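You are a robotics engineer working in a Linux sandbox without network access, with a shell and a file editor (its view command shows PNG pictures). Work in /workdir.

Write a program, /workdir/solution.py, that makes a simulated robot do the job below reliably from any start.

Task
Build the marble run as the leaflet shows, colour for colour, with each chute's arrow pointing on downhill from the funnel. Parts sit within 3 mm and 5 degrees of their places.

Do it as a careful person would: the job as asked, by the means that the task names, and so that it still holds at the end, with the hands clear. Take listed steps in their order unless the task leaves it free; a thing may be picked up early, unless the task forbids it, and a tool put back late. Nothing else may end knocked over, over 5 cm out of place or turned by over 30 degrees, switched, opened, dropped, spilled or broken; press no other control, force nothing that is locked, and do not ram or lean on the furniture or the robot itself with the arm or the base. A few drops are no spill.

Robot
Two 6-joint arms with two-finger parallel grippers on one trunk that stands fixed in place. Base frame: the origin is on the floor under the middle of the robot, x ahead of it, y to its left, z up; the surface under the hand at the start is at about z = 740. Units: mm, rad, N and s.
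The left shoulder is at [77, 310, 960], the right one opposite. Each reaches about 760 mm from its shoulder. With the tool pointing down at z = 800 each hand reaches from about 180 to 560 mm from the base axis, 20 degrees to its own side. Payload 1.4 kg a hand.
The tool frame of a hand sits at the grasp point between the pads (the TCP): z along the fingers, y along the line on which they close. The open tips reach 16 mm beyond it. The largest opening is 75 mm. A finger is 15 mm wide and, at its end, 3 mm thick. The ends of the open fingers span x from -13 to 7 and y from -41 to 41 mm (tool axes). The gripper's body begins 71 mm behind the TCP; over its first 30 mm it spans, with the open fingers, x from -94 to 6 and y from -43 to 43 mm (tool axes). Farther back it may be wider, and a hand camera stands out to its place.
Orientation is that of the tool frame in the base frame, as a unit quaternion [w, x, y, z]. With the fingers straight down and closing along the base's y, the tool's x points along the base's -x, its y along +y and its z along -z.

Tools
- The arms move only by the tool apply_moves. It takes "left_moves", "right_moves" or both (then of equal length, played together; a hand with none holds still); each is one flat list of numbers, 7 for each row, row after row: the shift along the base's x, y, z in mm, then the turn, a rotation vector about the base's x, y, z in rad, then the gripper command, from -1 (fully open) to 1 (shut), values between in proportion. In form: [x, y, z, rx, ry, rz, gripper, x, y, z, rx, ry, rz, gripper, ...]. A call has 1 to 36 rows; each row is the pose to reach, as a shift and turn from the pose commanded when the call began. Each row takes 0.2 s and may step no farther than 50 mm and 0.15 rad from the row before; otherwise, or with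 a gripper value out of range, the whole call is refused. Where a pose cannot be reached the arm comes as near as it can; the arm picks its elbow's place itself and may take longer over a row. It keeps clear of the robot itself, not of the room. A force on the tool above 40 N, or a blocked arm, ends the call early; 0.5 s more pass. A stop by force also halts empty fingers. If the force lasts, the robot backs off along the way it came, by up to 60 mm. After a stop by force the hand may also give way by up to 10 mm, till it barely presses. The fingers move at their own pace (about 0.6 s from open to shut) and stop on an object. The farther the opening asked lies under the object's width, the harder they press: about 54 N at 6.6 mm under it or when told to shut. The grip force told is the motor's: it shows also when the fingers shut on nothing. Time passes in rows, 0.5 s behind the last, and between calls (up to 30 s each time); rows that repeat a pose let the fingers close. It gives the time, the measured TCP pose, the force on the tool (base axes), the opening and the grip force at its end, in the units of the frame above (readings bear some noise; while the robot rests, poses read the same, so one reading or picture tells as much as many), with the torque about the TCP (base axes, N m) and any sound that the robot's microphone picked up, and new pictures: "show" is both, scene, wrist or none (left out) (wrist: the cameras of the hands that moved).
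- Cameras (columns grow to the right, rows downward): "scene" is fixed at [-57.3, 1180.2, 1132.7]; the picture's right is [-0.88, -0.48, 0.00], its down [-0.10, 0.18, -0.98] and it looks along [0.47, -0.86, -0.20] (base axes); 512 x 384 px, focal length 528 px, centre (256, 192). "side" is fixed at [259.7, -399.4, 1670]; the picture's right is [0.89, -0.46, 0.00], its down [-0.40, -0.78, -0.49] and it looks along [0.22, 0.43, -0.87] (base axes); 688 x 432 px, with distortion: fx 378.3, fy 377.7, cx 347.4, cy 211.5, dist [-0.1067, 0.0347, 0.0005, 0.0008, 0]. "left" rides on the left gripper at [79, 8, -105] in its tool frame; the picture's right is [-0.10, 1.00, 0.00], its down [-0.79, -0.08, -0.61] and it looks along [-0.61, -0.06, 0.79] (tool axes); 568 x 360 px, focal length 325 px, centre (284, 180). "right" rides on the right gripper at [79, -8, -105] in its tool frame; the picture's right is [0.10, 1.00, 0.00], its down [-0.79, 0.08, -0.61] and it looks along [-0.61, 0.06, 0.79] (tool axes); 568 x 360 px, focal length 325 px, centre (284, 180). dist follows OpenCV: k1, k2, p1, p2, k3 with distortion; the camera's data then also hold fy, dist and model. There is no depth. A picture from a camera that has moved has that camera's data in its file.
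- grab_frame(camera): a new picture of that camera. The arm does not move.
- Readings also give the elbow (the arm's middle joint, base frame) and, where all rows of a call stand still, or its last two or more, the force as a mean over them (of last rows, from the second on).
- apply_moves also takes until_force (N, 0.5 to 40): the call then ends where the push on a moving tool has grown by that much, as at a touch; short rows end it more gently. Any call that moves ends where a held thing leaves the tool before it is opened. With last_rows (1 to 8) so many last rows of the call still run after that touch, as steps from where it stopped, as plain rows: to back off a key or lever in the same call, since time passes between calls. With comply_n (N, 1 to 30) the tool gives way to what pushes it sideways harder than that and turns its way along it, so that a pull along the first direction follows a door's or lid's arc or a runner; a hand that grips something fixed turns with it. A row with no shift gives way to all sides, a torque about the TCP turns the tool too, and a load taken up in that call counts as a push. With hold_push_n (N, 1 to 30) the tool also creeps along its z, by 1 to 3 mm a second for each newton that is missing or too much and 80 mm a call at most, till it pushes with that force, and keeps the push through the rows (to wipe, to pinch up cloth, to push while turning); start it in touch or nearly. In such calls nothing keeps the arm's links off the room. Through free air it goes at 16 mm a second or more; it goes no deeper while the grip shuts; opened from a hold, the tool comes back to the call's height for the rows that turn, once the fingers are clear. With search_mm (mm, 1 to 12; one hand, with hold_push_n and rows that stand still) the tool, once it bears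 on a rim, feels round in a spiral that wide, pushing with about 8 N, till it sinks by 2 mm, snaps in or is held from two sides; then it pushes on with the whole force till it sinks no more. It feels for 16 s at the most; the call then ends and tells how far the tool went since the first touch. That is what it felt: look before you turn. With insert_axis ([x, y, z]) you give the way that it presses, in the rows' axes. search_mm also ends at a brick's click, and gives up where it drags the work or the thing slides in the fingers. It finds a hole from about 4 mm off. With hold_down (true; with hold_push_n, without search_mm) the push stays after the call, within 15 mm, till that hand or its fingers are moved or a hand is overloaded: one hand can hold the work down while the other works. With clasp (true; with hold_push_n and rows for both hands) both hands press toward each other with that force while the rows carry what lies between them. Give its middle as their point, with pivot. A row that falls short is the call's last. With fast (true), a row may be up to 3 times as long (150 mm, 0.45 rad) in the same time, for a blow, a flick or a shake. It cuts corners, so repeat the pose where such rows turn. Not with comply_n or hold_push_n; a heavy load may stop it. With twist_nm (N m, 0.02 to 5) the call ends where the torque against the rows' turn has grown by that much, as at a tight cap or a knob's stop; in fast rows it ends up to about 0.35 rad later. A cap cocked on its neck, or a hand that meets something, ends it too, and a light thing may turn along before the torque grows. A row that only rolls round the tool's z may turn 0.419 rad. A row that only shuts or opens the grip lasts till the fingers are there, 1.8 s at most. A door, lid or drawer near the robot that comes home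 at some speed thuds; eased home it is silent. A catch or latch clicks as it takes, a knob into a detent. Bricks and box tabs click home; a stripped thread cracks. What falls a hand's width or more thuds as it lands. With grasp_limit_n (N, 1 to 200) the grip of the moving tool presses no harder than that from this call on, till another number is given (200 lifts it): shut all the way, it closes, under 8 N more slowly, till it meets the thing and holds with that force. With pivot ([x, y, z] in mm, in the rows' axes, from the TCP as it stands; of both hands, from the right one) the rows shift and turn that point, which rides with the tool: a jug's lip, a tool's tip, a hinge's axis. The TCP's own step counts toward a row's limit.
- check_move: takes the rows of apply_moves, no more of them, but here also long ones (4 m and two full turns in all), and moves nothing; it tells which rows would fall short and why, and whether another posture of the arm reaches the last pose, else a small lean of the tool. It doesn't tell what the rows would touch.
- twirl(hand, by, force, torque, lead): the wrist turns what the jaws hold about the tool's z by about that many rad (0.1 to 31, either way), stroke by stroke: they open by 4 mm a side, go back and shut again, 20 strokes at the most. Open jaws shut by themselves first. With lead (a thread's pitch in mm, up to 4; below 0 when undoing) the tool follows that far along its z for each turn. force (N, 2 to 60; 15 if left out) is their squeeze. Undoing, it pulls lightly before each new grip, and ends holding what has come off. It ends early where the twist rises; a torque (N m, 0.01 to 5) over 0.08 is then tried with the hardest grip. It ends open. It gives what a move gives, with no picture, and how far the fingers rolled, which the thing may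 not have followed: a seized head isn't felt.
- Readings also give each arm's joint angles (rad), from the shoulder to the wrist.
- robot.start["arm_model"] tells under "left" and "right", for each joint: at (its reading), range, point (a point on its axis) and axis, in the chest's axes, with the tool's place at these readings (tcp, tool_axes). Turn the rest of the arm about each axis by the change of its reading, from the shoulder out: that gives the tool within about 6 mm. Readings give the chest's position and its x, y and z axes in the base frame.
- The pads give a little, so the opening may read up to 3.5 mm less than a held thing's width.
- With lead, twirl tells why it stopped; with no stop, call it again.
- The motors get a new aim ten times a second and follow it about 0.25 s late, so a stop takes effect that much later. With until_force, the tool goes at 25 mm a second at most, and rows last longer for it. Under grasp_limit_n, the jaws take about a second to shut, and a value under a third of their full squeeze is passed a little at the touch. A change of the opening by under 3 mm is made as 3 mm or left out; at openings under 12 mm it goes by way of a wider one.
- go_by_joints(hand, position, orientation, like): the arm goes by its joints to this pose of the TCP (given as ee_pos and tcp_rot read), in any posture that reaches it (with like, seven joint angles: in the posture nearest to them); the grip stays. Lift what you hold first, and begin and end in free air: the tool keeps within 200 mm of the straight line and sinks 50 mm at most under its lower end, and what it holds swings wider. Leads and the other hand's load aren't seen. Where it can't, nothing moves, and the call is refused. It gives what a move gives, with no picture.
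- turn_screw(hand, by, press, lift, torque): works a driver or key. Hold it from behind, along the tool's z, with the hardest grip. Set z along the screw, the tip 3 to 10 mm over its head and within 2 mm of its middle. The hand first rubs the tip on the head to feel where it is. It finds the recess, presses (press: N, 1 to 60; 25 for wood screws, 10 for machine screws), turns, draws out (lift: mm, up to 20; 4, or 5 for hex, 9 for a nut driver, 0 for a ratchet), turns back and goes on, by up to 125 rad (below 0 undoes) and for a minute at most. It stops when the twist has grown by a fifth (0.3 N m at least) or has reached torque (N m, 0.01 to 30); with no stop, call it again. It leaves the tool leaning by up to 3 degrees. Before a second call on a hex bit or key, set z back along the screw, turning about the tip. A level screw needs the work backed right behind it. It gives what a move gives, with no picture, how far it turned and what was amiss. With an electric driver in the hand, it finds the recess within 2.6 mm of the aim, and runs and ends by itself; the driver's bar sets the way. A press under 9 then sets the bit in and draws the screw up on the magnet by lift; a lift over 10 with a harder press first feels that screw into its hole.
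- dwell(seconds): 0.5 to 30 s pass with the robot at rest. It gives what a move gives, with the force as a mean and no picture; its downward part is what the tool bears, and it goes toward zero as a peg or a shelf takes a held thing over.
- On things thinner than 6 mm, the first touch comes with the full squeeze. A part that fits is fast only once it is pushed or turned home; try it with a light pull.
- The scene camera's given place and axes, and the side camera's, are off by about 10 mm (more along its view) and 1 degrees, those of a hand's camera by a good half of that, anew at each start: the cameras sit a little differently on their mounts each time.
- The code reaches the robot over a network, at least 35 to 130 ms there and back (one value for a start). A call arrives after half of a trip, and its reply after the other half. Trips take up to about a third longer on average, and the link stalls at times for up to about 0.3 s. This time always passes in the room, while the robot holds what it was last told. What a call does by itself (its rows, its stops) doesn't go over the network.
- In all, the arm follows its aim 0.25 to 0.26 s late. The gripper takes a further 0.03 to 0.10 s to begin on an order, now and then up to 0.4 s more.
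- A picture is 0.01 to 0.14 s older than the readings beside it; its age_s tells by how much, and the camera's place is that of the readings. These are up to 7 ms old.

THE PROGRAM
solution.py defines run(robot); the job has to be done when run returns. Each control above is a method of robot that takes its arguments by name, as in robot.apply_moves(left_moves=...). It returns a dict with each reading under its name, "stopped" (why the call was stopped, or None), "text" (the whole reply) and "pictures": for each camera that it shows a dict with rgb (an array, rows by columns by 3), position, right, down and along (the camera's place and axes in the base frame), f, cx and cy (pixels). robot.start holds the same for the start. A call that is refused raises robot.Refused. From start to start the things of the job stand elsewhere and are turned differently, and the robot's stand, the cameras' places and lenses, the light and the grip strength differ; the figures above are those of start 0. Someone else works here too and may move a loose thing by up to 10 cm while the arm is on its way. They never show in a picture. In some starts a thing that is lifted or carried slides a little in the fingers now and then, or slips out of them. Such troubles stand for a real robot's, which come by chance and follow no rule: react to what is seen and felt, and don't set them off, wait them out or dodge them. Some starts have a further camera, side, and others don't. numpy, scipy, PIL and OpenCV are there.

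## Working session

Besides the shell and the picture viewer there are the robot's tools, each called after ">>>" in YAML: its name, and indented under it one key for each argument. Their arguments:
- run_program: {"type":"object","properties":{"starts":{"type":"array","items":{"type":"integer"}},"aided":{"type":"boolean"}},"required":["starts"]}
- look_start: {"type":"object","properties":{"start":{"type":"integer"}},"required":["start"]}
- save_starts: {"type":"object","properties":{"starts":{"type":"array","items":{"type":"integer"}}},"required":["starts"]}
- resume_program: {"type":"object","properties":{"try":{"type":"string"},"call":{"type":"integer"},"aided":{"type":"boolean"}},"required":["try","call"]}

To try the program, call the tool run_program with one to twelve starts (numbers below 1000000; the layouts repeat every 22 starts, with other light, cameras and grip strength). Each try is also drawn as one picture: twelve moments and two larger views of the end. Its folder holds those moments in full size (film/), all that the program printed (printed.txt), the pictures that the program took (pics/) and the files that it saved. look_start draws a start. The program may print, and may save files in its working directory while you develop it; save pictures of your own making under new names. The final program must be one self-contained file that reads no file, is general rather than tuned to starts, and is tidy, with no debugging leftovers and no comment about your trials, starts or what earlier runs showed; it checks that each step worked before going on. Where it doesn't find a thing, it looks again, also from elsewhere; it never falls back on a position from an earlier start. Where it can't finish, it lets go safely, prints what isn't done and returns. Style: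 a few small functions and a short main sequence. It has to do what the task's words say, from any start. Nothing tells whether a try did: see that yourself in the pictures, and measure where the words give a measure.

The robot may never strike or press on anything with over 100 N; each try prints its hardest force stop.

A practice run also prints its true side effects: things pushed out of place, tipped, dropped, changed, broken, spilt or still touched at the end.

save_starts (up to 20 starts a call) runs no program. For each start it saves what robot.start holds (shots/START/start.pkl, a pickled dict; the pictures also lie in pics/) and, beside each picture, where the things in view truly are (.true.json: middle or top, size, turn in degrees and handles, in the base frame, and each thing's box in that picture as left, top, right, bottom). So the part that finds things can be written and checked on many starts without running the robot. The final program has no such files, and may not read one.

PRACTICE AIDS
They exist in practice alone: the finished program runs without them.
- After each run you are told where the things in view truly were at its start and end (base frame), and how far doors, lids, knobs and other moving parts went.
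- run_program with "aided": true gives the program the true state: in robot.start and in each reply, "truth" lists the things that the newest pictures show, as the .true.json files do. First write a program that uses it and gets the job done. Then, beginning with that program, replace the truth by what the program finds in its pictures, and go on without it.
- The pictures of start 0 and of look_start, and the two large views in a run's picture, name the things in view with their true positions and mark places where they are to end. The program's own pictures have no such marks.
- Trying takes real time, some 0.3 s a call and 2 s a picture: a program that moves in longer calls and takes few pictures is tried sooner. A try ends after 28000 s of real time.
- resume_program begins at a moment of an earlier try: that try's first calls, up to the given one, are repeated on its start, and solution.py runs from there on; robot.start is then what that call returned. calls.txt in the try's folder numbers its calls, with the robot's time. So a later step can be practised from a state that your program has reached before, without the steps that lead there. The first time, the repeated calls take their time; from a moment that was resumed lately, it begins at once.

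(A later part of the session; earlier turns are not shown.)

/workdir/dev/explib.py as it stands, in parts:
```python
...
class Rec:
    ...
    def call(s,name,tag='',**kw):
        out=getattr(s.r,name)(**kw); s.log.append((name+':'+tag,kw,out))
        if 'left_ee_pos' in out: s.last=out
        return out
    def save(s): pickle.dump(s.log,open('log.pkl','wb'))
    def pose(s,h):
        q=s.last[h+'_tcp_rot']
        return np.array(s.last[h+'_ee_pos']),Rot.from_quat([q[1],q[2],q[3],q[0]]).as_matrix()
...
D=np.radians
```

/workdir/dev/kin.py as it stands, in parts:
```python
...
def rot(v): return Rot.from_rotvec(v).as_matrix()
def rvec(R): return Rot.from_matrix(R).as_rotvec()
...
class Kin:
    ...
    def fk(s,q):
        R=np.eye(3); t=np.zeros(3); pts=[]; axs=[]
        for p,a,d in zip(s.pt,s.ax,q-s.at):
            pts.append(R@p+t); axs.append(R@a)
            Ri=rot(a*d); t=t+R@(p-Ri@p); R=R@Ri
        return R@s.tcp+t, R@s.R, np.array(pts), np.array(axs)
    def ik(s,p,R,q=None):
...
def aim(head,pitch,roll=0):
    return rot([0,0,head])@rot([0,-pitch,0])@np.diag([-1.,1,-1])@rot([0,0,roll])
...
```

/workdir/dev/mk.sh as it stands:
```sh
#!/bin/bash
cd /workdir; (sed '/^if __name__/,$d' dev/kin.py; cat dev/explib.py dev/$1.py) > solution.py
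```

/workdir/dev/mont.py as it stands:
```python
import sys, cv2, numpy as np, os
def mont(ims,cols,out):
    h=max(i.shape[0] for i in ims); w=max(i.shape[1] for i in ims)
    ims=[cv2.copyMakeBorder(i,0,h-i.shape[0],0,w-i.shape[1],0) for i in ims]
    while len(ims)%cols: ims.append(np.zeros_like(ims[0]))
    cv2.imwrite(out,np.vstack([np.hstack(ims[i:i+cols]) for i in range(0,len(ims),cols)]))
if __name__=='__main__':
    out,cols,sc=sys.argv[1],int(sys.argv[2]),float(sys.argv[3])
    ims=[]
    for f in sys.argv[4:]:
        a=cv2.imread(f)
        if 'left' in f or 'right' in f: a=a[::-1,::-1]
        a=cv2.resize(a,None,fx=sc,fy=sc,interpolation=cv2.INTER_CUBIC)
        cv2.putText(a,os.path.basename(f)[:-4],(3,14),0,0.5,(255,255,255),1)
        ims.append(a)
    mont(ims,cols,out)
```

View /workdir/tmp/a.png

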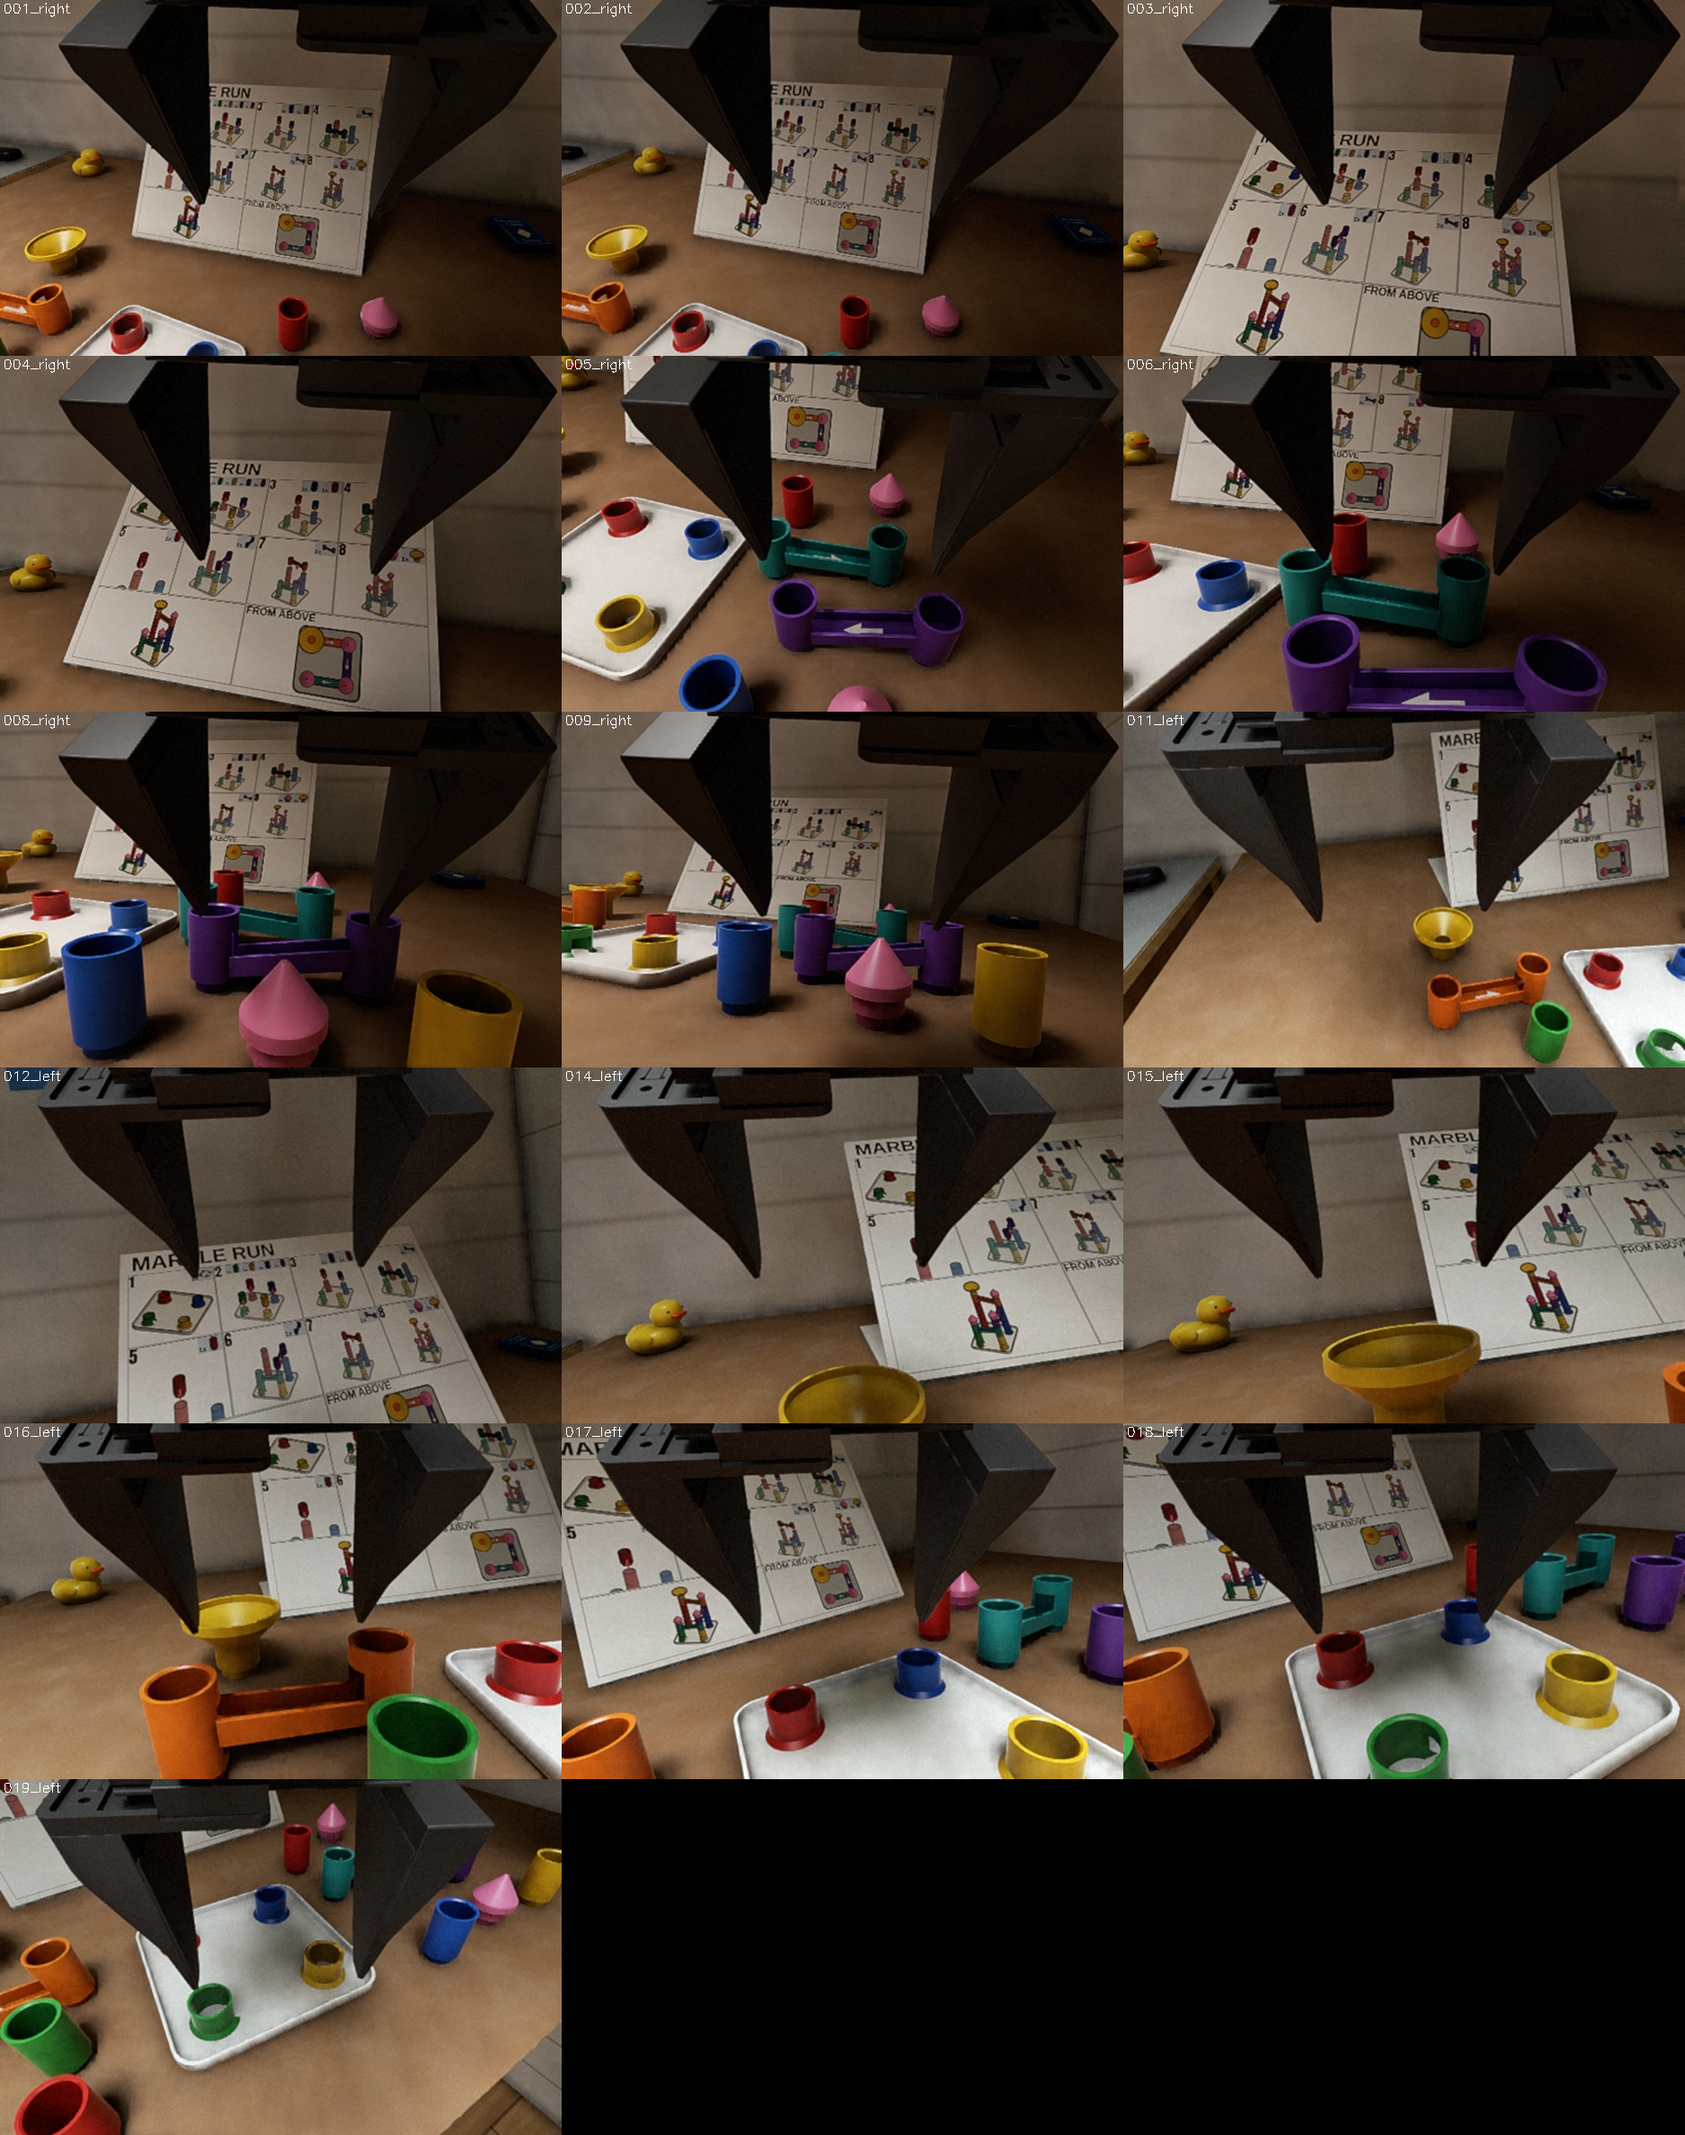

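```bash
cd /workdir; python3 -c "
import cv2, numpy as np, sys
sys.path.insert(0,'dev')
from mont import mont
P='runs/003_start0/pics/'
def c(n,x0,y0,x1,y1,s):
    a=cv2.imread(P+n+'.png')[::-1,::-1][y0:y1,x0:x1]
    a=np.clip(255*(a/255.)**0.7,0,255).astype(np.uint8)
    return cv2.resize(a,None,fx=s,fy=s,interpolation=cv2.INTER_CUBIC)
mont([c('003_right',60,130,460,360,3.5),c('004_right',60,130,460,360,3.5)],1,'tmp/a.png')
mont([c('009_right',130,180,500,340,4),c('016_left',130,160,500,360,4)],1,'tmp/b.png')
"
```

```text
(no output)
```

View /workdir/tmp/a.png

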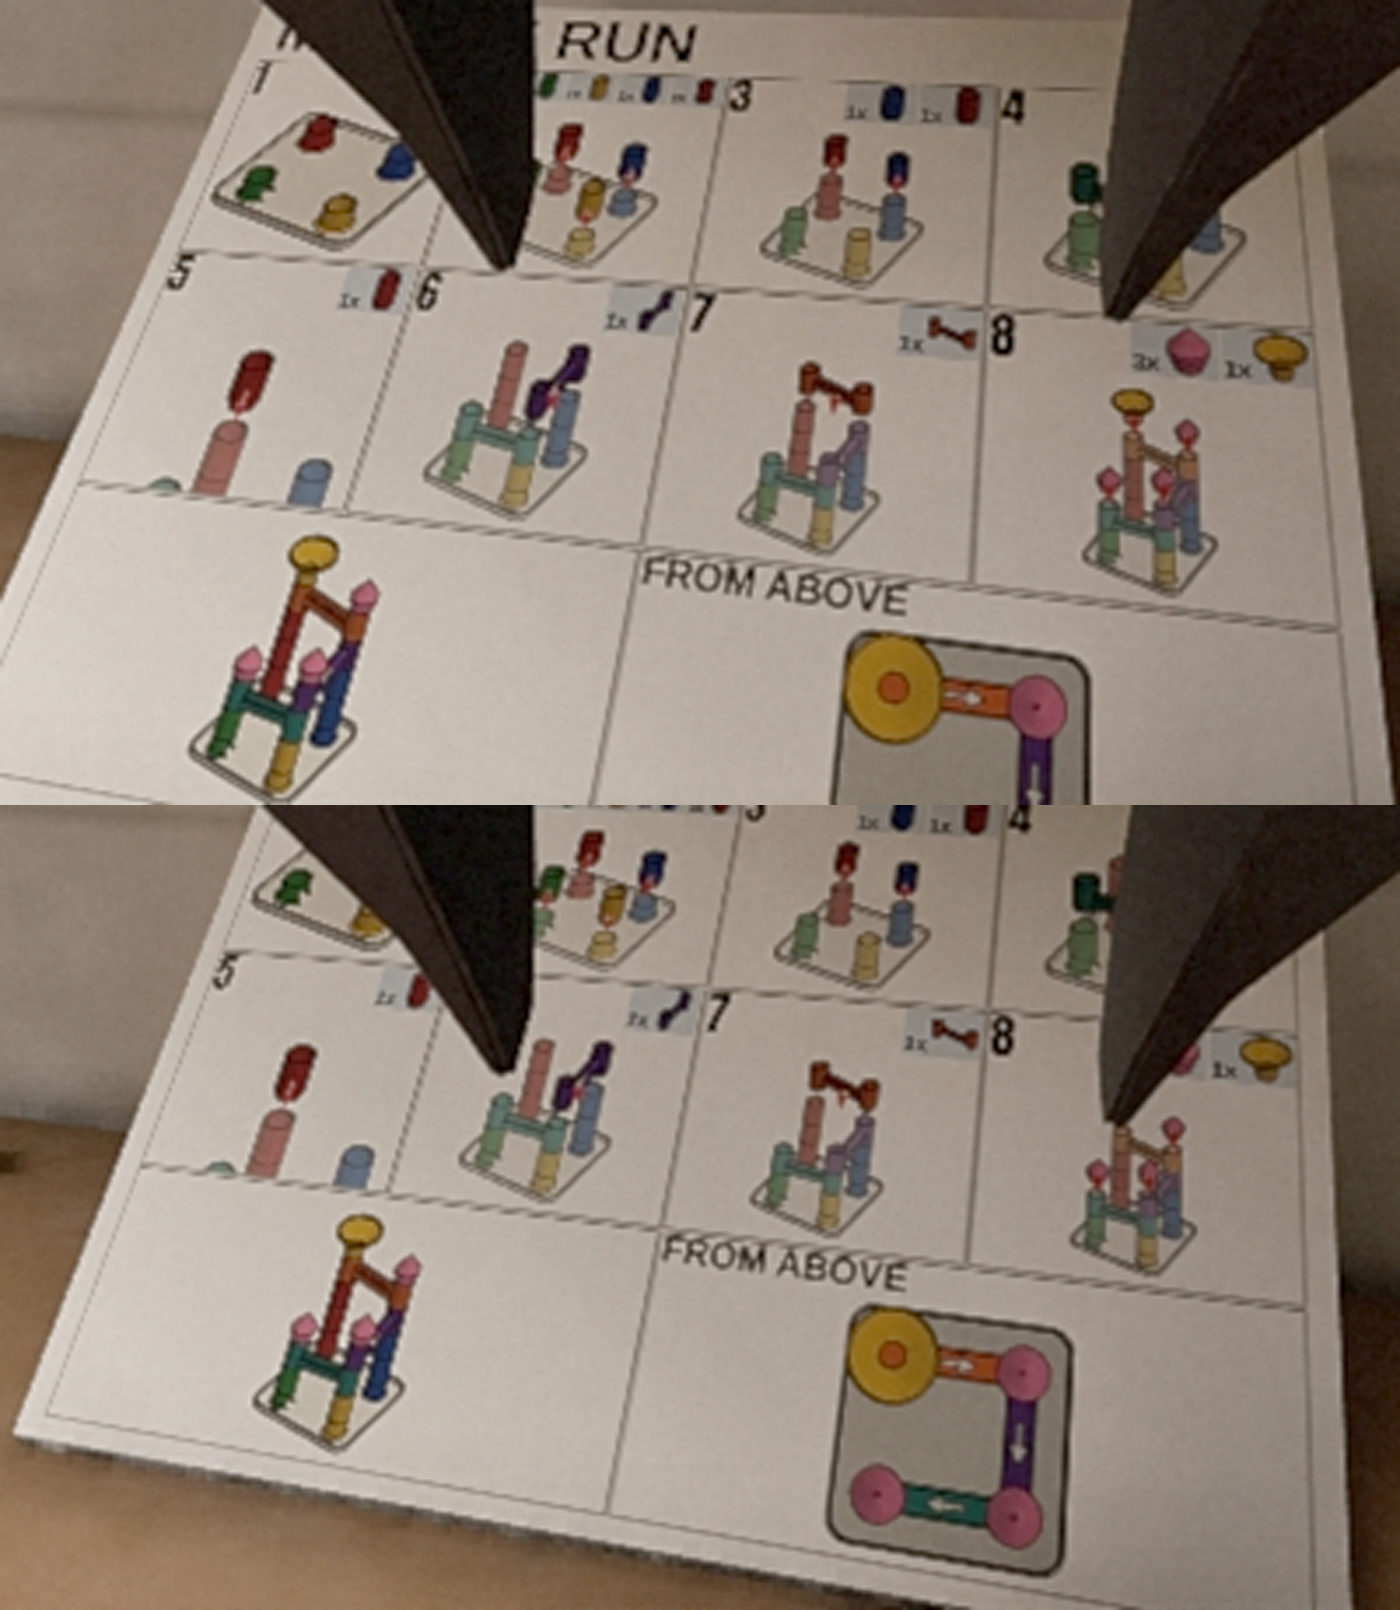

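View /workdir/tmp/b.png

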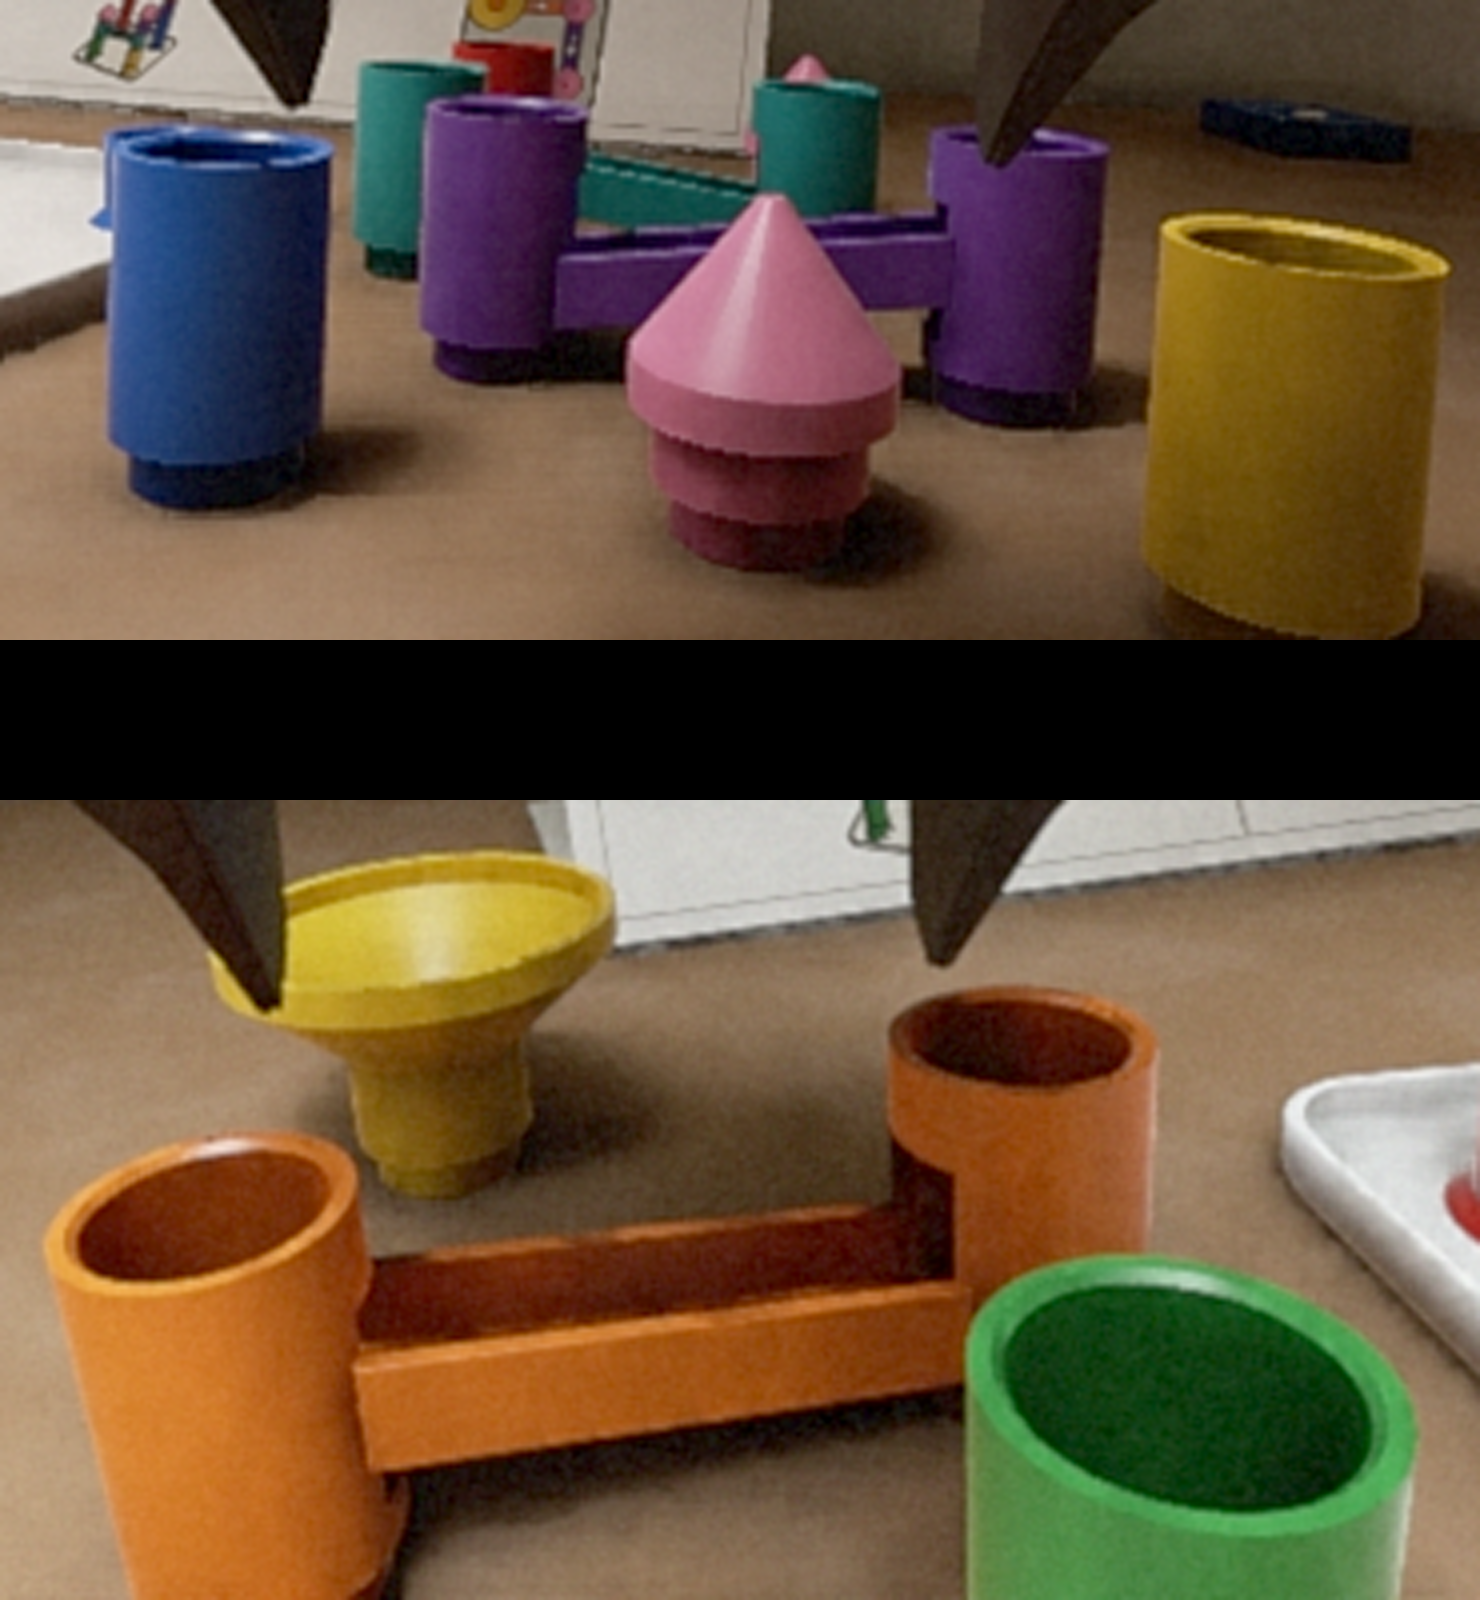

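```bash
cd /workdir; python3 -c "
import pickle
L=pickle.load(open('runs/003_start0/log.pkl','rb'))
n,kw,o=L[6]
print(n,kw); print(o.keys()); print(o['text']); print(o['truth'][:2] if isinstance(o['truth'],list) else o['truth'])
"; python3 -c "import torch" ; python3 -c "import sklearn"; python3 -c "import matplotlib"; pip list 2>/dev/null; which gcc g++ cc
```

```text
apply_moves: {'right_moves': [19.200000000000006, 2.7333333333333294, -18.79999999999999, 0.0209719101467222, -0.10974501605975957, 0.00235417902774452, -1.0, 38.40000000000001, 5.466666666666659, -37.59999999999998, 0.0419438202934444, -0.21949003211951915, 0.00470835805548904, -1.0, 57.60000000000002, 8.199999999999989, -56.39999999999998, 0.0629157304401666, -0.32923504817927873, 0.0070625370832335605, -1.0], 'show': 'wrist'}
dict_keys(['stopped', 'text', 'time', 'left_ee_pos', 'left_tcp_rot', 'left_wrist_force', 'left_ft_torque', 'left_finger_gap', 'left_grasp_force', 'left_joint angles', 'left_elbow', 'right_ee_pos', 'right_tcp_rot', 'right_wrist_force', 'right_ft_torque', 'right_finger_gap', 'right_grasp_force', 'right_joint angles', 'right_elbow', "right joints allow a turn about the tool's z of", 'chest position', 'chest axes', 'truth', 'pictures'])
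time: 8.2
left_ee_pos: [273.8, 449.2, 991.3]
left_tcp_rot: [-0.005, -0.003, 1.0, 0.005]
left_wrist_force: [0.4, 0.5, -0.2]
left_ft_torque: [-0.02, -0.01, 0.0]
left_finger_gap: 75.0
left_grasp_force: 0.2
left_joint angles: [-0.518, 0.101, 0.0, 1.677, 1.367, 1.585, -0.513]
left_elbow: [101.0, 323.1, 1222.8]
right_ee_pos: [555.6, -189.5, 851.1]
right_tcp_rot: [0.249, -0.087, 0.964, 0.026]
right_wrist_force: [-1.4, -1.1, -0.6]
right_ft_torque: [0.04, 0.0, 0.07]
right_finger_gap: 75.0
right_grasp_force: 0.1
right_joint angles: [0.22, 0.7, 0.0, 1.429, 0.504, 1.583, 0.037]
right_elbow: [245.8, -258.0, 1161.9]
right joints allow a turn about the tool's z of: [2.094, -2.094]
chest position: [-0.0, -0.2, 959.9]
chest axes: [[1.0, 0.0, 0.0], [0.0, 1.0, 0.0], [0.0, 0.0, 1.0]]
[{'name': 'marble run base', 'centre': [574.0, 42.0, 755.0], 'size': [190.0, 190.0, 30.0], 'yaw': -95.0, 'tilt': 0, 'foot_top_z': [740.0, 770.0]}, {'name': 'red column', 'centre': [483.0, 208.0, 769.0], 'size': [35.0, 35.0, 58.0], 'yaw': -56.0, 'tilt': 0, 'foot_top_z': [740.0, 798.0]}]Traceback (most recent call last):
  File "<string>", line 1, in <module>
    import torch
ModuleNotFoundError: No module named 'torch'
Traceback (most recent call last):
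  File "<string>", line 1, in <module>
    import sklearn
ModuleNotFoundError: No module named 'sklearn'
Traceback (most recent call last):
  File "<string>", line 1, in <module>
    import matplotlib
ModuleNotFoundError: No module named 'matplotlib'
which: no gcc in (/usr/local/sbin:/usr/local/bin:/usr/sbin:/usr/bin:/sbin:/bin)
which: no g++ in (/usr/local/sbin:/usr/local/bin:/usr/sbin:/usr/bin:/sbin:/bin)
which: no cc in (/usr/local/sbin:/usr/local/bin:/usr/sbin:/usr/bin:/sbin:/bin)
```

```bash
cd /workdir; python3 -c "
import pickle, cv2, numpy as np, sys
sys.path.insert(0,'dev')
from mont import mont
ims=[]
for i in range(40):
    s=pickle.load(open(f'shots/{i}/start.pkl','rb'))
    a=s['pictures']['right']['rgb'][::-1,::-1,::-1].copy()
    a=cv2.resize(a,None,fx=0.6,fy=0.6,interpolation=cv2.INTER_AREA)
    cv2.putText(a,str(i),(5,20),0,0.7,(255,255,255),2)
    ims.append(a)
mont(ims,5,'tmp/a.png')
"
```

```text
(no output)
```

View /workdir/tmp/a.png

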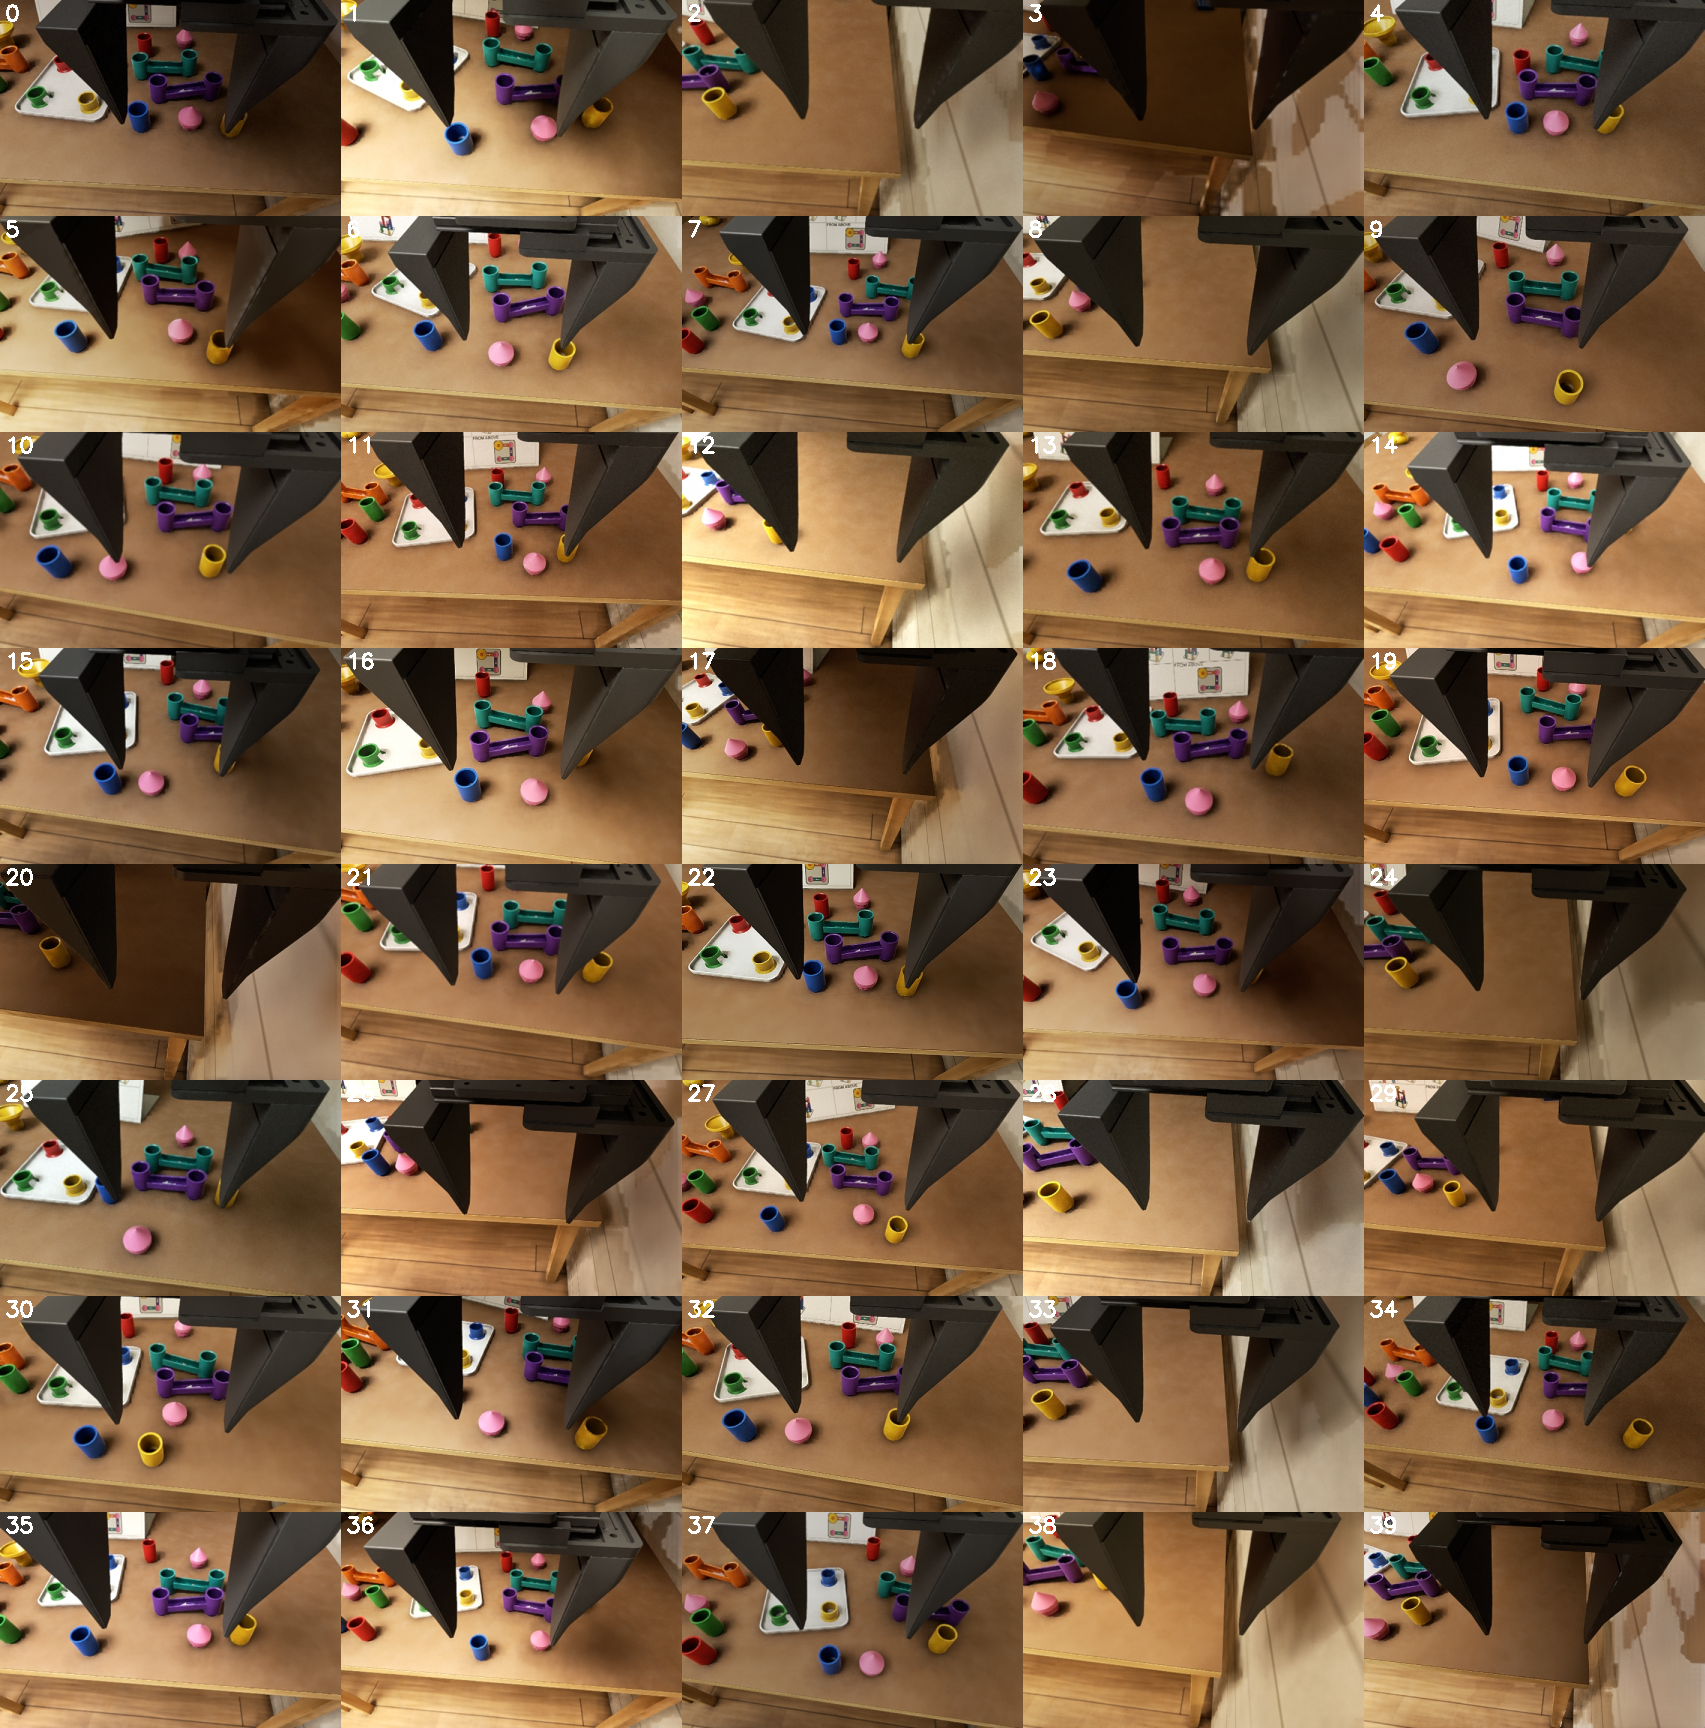

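```bash
cd /workdir; python3 -c "
import pickle, numpy as np, sys
sys.path.insert(0,'dev')
from kin import *
np.set_printoptions(precision=3,suppress=True,linewidth=200)
L=pickle.load(open('runs/003_start0/log.pkl','rb'))
K={h:Kin(L[0][2],h) for h in ('left','right')}
for n,kw,o in L[1:]:
    h='left' if 'left_moves' in kw else 'right'
    q=np.array(o[h+'_joint angles'])[J]
    p,R,_,_=K[h].fk(q)
    print(h,len(kw[h+'_moves'])//7,q,np.round(p-o[h+'_ee_pos'],1),[l for l in o['text'].split('\n') if 'reach' in l or 'short' in l])
for h in K:
  for n,kw,o in L[:8]:
    if h in o.get('pictures',{}):
        c=o['pictures'][h]; q=o[h+'_tcp_rot']; R=Rot.from_quat([q[1],q[2],q[3],q[0]]).as_matrix()
        print(h,R.T@(c['position']-o[h+'_ee_pos']),R.T@c['right'],R.T@c['along'])
for i in range(8):
    o=pickle.load(open(f'shots/{i}/start.pkl','rb'))
    for h in K:
        c=o['pictures'][h]; q=o[h+'_tcp_rot']; R=Rot.from_quat([q[1],q[2],q[3],q[0]]).as_matrix()
        print(i,h,R.T@(c['position']-o[h+'_ee_pos']),R.T@c['right'],R.T@c['along'])
"
```

```text
right 8 [0.323 0.866 0.361 1.424 1.578 0.072] [ 0.2 -0.6 -0. ] ["right hand out of reach, approached as far as the arm can: row 7 (row 7: the arm can't take that pose from this posture; short by 36.0 mm and 0.087 rad)"]
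right 5 [0.325 0.885 0.33  1.442 1.58  0.072] [ 0.  -0.6 -0.5] ["right hand out of reach, approached as far as the arm can: row 1 (row 1: the arm can't take that pose from this posture; short by 33.0 mm and 0.07 rad)"]
right 6 [0.415 1.182 0.33  0.728 1.744 0.131] [-0.2 -0.6 -1.2] ['right hand out of reach, approached as far as the arm can: row 5 (row 5: the arm is stretched; short by 12.0 mm and 0.017 rad)']
right 5 [0.41  1.143 0.393 0.803 1.723 0.127] [-0.2 -0.3 -0.5] ['right hand out of reach, approached as far as the arm can: row 1 (row 1: the arm is stretched; short by 6.0 mm and 0.035 rad)']
right 6 [0.227 0.75  1.07  1.133 1.587 0.056] [ 0.1 -0.   0.1] []
right 3 [0.22  0.7   1.429 0.504 1.583 0.037] [ 0.5 -0.2  0.5] []
right 3 [ 0.202  0.337  2.185 -0.082  1.585  0.024] [-0.  -0.7 -0.5] []
right 2 [ 0.314  0.117  2.632 -0.48   1.679  0.079] [-0.3 -0.2 -0.2] []
right 6 [0.009 0.237 1.613 1.098 1.578 0.017] [-0.4  0.1 -0.5] []
left 7 [-0.124  0.534  1.052  1.215  1.531 -0.119] [-0.2  0.   0.4] []
left 9 [0.314 1.079 0.311 0.859 1.682 0.105] [ 0.2 -0.3 -0.5] ['left hand out of reach, approached as far as the arm can: row 8 (row 8: the arm is stretched; short by 11.0 mm and 0.017 rad)']
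left 6 [0.033 0.867 1.176 0.229 1.611 0.033] [ 0.1 -0.   0.3] []
left 1 [ 0.033  0.904  1.318 -0.037  1.592  0.021] [ 0.3 -0.6  0.8] []
left 3 [0.093 0.782 1.382 0.372 1.614 0.061] [ 0.3 -0.5  0. ] []
left 5 [ 0.41   0.749  1.356  0.417  1.573 -0.003] [ 0.2  0.4 -0.1] []
left 2 [ 0.414  0.785  1.393  0.421  1.557 -0.019] [-0.4 -0.7 -0.2] []
left 3 [0.51  0.761 1.169 1.082 1.571 0.061] [ 0.1 -0.8  0.1] []
left [  79.601    7.216 -104.714] [-0.096  0.995 -0.002] [-0.608 -0.057  0.792]
right [  79.611   -8.031 -104.385] [ 0.097  0.995 -0.001] [-0.608  0.06   0.791]
right [  79.96    -7.909 -104.874] [0.097 0.995 0.001] [-0.609  0.059  0.791]
right [  79.798   -7.959 -104.751] [ 0.097  0.995 -0.001] [-0.608  0.06   0.791]
right [  79.853   -7.812 -105.339] [ 0.097  0.995 -0.001] [-0.609  0.06   0.791]
right [  79.99    -7.607 -105.24 ] [ 0.098  0.995 -0.   ] [-0.608  0.06   0.792]
right [  80.012   -8.169 -104.493] [ 0.099  0.995 -0.002] [-0.609  0.062  0.791]
right [  80.147   -8.14  -104.634] [ 0.098  0.995 -0.002] [-0.61   0.062  0.79 ]
right [  79.872   -7.678 -105.083] [ 0.097  0.995 -0.001] [-0.608  0.06   0.791]
0 left [  79.601    7.216 -104.714] [-0.096  0.995 -0.002] [-0.608 -0.057  0.792]
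0 right [  79.611   -8.031 -104.385] [ 0.097  0.995 -0.001] [-0.608  0.06   0.791]
1 left [  78.809    7.774 -104.813] [-0.098  0.995  0.001] [-0.61 -0.06  0.79]
1 right [  78.839   -8.023 -104.556] [0.098 0.995 0.001] [-0.61   0.059  0.79 ]
2 left [  78.864    7.382 -104.818] [-0.096  0.995  0.   ] [-0.609 -0.059  0.791]
2 right [  78.79    -8.335 -104.671] [ 0.099  0.995 -0.   ] [-0.607  0.061  0.792]
3 left [  79.302    8.045 -104.929] [-0.097  0.995 -0.001] [-0.609 -0.058  0.791]
3 right [  78.991   -7.029 -104.454] [ 0.097  0.995 -0.   ] [-0.61  0.06  0.79]
4 left [  78.751    7.322 -104.892] [-0.096  0.995  0.001] [-0.609 -0.06   0.79 ]
4 right [  78.989   -8.118 -104.501] [0.099 0.995 0.001] [-0.609  0.059  0.791]
5 left [  79.238    7.296 -104.729] [-0.098  0.995 -0.001] [-0.611 -0.06   0.789]
5 right [  79.085   -8.022 -104.781] [0.096 0.995 0.   ] [-0.61   0.059  0.79 ]
6 left [  79.724    7.849 -104.964] [-0.098  0.995 -0.   ] [-0.609 -0.06   0.791]
6 right [  80.007   -7.012 -104.51 ] [0.096 0.995 0.002] [-0.611  0.057  0.79 ]
7 left [  79.671    7.958 -104.614] [-0.099  0.995  0.   ] [-0.61  -0.061  0.79 ]
7 right [  79.584   -7.497 -104.514] [0.098 0.995 0.002] [-0.61   0.058  0.79 ]
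```

```bash
cd /workdir; cat >> dev/explib.py <<'E'
def quat(R):
    q=Rot.from_matrix(R).as_quat(); return [float(q[3]),*map(float,q[:3])]
class Arm:
    """tracks the commanded pose"""
    def __init__(s,r,h):
        s.r=r; s.h=h; s.k=Kin(r.log[0][2],h); s.p,s.R=r.pose(h); s.g=-1
        s.sync(s.p,s.R)
    def sync(s,p,R):
        o=s.r.call('go_by_joints',hand=s.h,position=[float(v) for v in p],orientation=quat(R))
        s.p,s.R=np.array(p,float),R; s.r.log[-1]+=((s.p,s.R),); return o
    def q(s): return np.array(s.r.last[s.h+'_joint angles'])[J]
    def rows(s,poses,**kw):
        rows=[]
        for p,R in poses: rows+=[*(p-s.p),*rvec(R@s.R.T),s.g]
        o=s.r.call('apply_moves',**{s.h+'_moves':[float(v) for v in rows]},**kw)
        s.p,s.R=poses[-1]; s.r.log[-1]+=((s.p,s.R),)
        if 'reach' in o['text'] or o['stopped']: print(o['stopped'],[l for l in o['text'].split('\n') if 'reach' in l])
        return o
    def line(s,p,R=None,step=40,hold=0,**kw):
        R=s.R if R is None else R; p=np.array(p,float); w=rvec(R@s.R.T)
        n=max(1,int(np.ceil(max(np.linalg.norm(p-s.p)/step,np.linalg.norm(w)/0.13))))
        return s.rows([(s.p+(p-s.p)*min(1,i/n),rot(w*min(1,i/n))@s.R) for i in range(1,n+1+hold)],**kw)
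    def head(s,p): return np.arctan2(p[1]-s.k.pt[0][1],p[0]-s.k.pt[0][0])
    def ok(s,p,R):
        q,e=s.k.ik(np.array(p,float),R,np.array([0,.7,1.2,.5,1.57,0])); return e<0.5 and q[2]>0.5 and abs(q[3])<1.45
    def minpitch(s,p,dh=0,lo=0):
        for th in range(lo,80,2):
            if s.ok(p,aim(s.head(p)+dh,D(th))): return th
        return None
E
cat > dev/e2.py <<'E'
def run(robot):
    r=Rec(robot)
    rng=np.random.default_rng(int(abs(robot.start['left_ee_pos'][0])*10))
    try:
        th={}
        for h,sg in (('right',-1),('left',1)):
            a=Arm(r,h)
            def view(p,pitch,dh=0):
                p=np.array(p,float)
                t=a.minpitch(p,dh,pitch)
                if t is None: return
                a.line(p,aim(a.head(p)+dh,D(t)),show='wrist')
                for t in r.last['truth']: th[(t['name'],tuple(t['centre']))]=t
            view([420,sg*280,1040],20)
            view([450,sg*100,1040],20)
            view([400,sg*130,980],0,-sg*0.3)
            base=[t for t in th.values() if 'base' in t['name']][0]; b=np.array(base['centre'])
            view([b[0]-60,b[1]+sg*30,900],20)
            view([b[0]-10,b[1]+sg*30,850],35)
            view([b[0]+30,b[1]+sg*0,860],45,sg*0.3)
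            view([b[0]-60,b[1]+sg*100,900],20)
            mine=[t for t in th.values() if 'base' not in t['name'] and sg*(t['centre'][1]-b[1])>0]
            for i in rng.permutation(len(mine))[:5]:
                c=np.array(mine[i]['centre']); hd=a.head(c)
                p=c+[-30*np.cos(hd),-30*np.sin(hd),0]; p[2]=860
                view(p,int(rng.uniform(10,45)),rng.uniform(-.4,.4))
            view([380,sg*380,960],10)
    finally:
        r.save()
E
cat > dev/e3.py <<'E'
def run(robot):
    r=Rec(robot)
    try:
        a=Arm(r,'right')
        for p,th in (([620,-30,880],48),([480,-200,880],25)):
            p=np.array(p,float)
            a.line(p,aim(a.head(p),D(th)))
            r.call('dwell',seconds=1.0); r.log[-1]+=((a.p,a.R),)
            for ax in range(3):
                e=np.eye(3)[ax]
                for d in (3,6,9,12,15,12,9,6,3,0,-3,-6,-9,-12,-15,-9,-3,3,9,0):
                    a.line(p+e*d)
            for k in range(4):
                a.line(p+rng.uniform(-30,30,3))
                a.line(p)
                r.call('dwell',seconds=2.0); r.log[-1]+=((a.p,a.R),)
    finally:
        r.save()
rng=np.random.default_rng(0)
E
dev/mk.sh e3
```

```text
(no output)
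```

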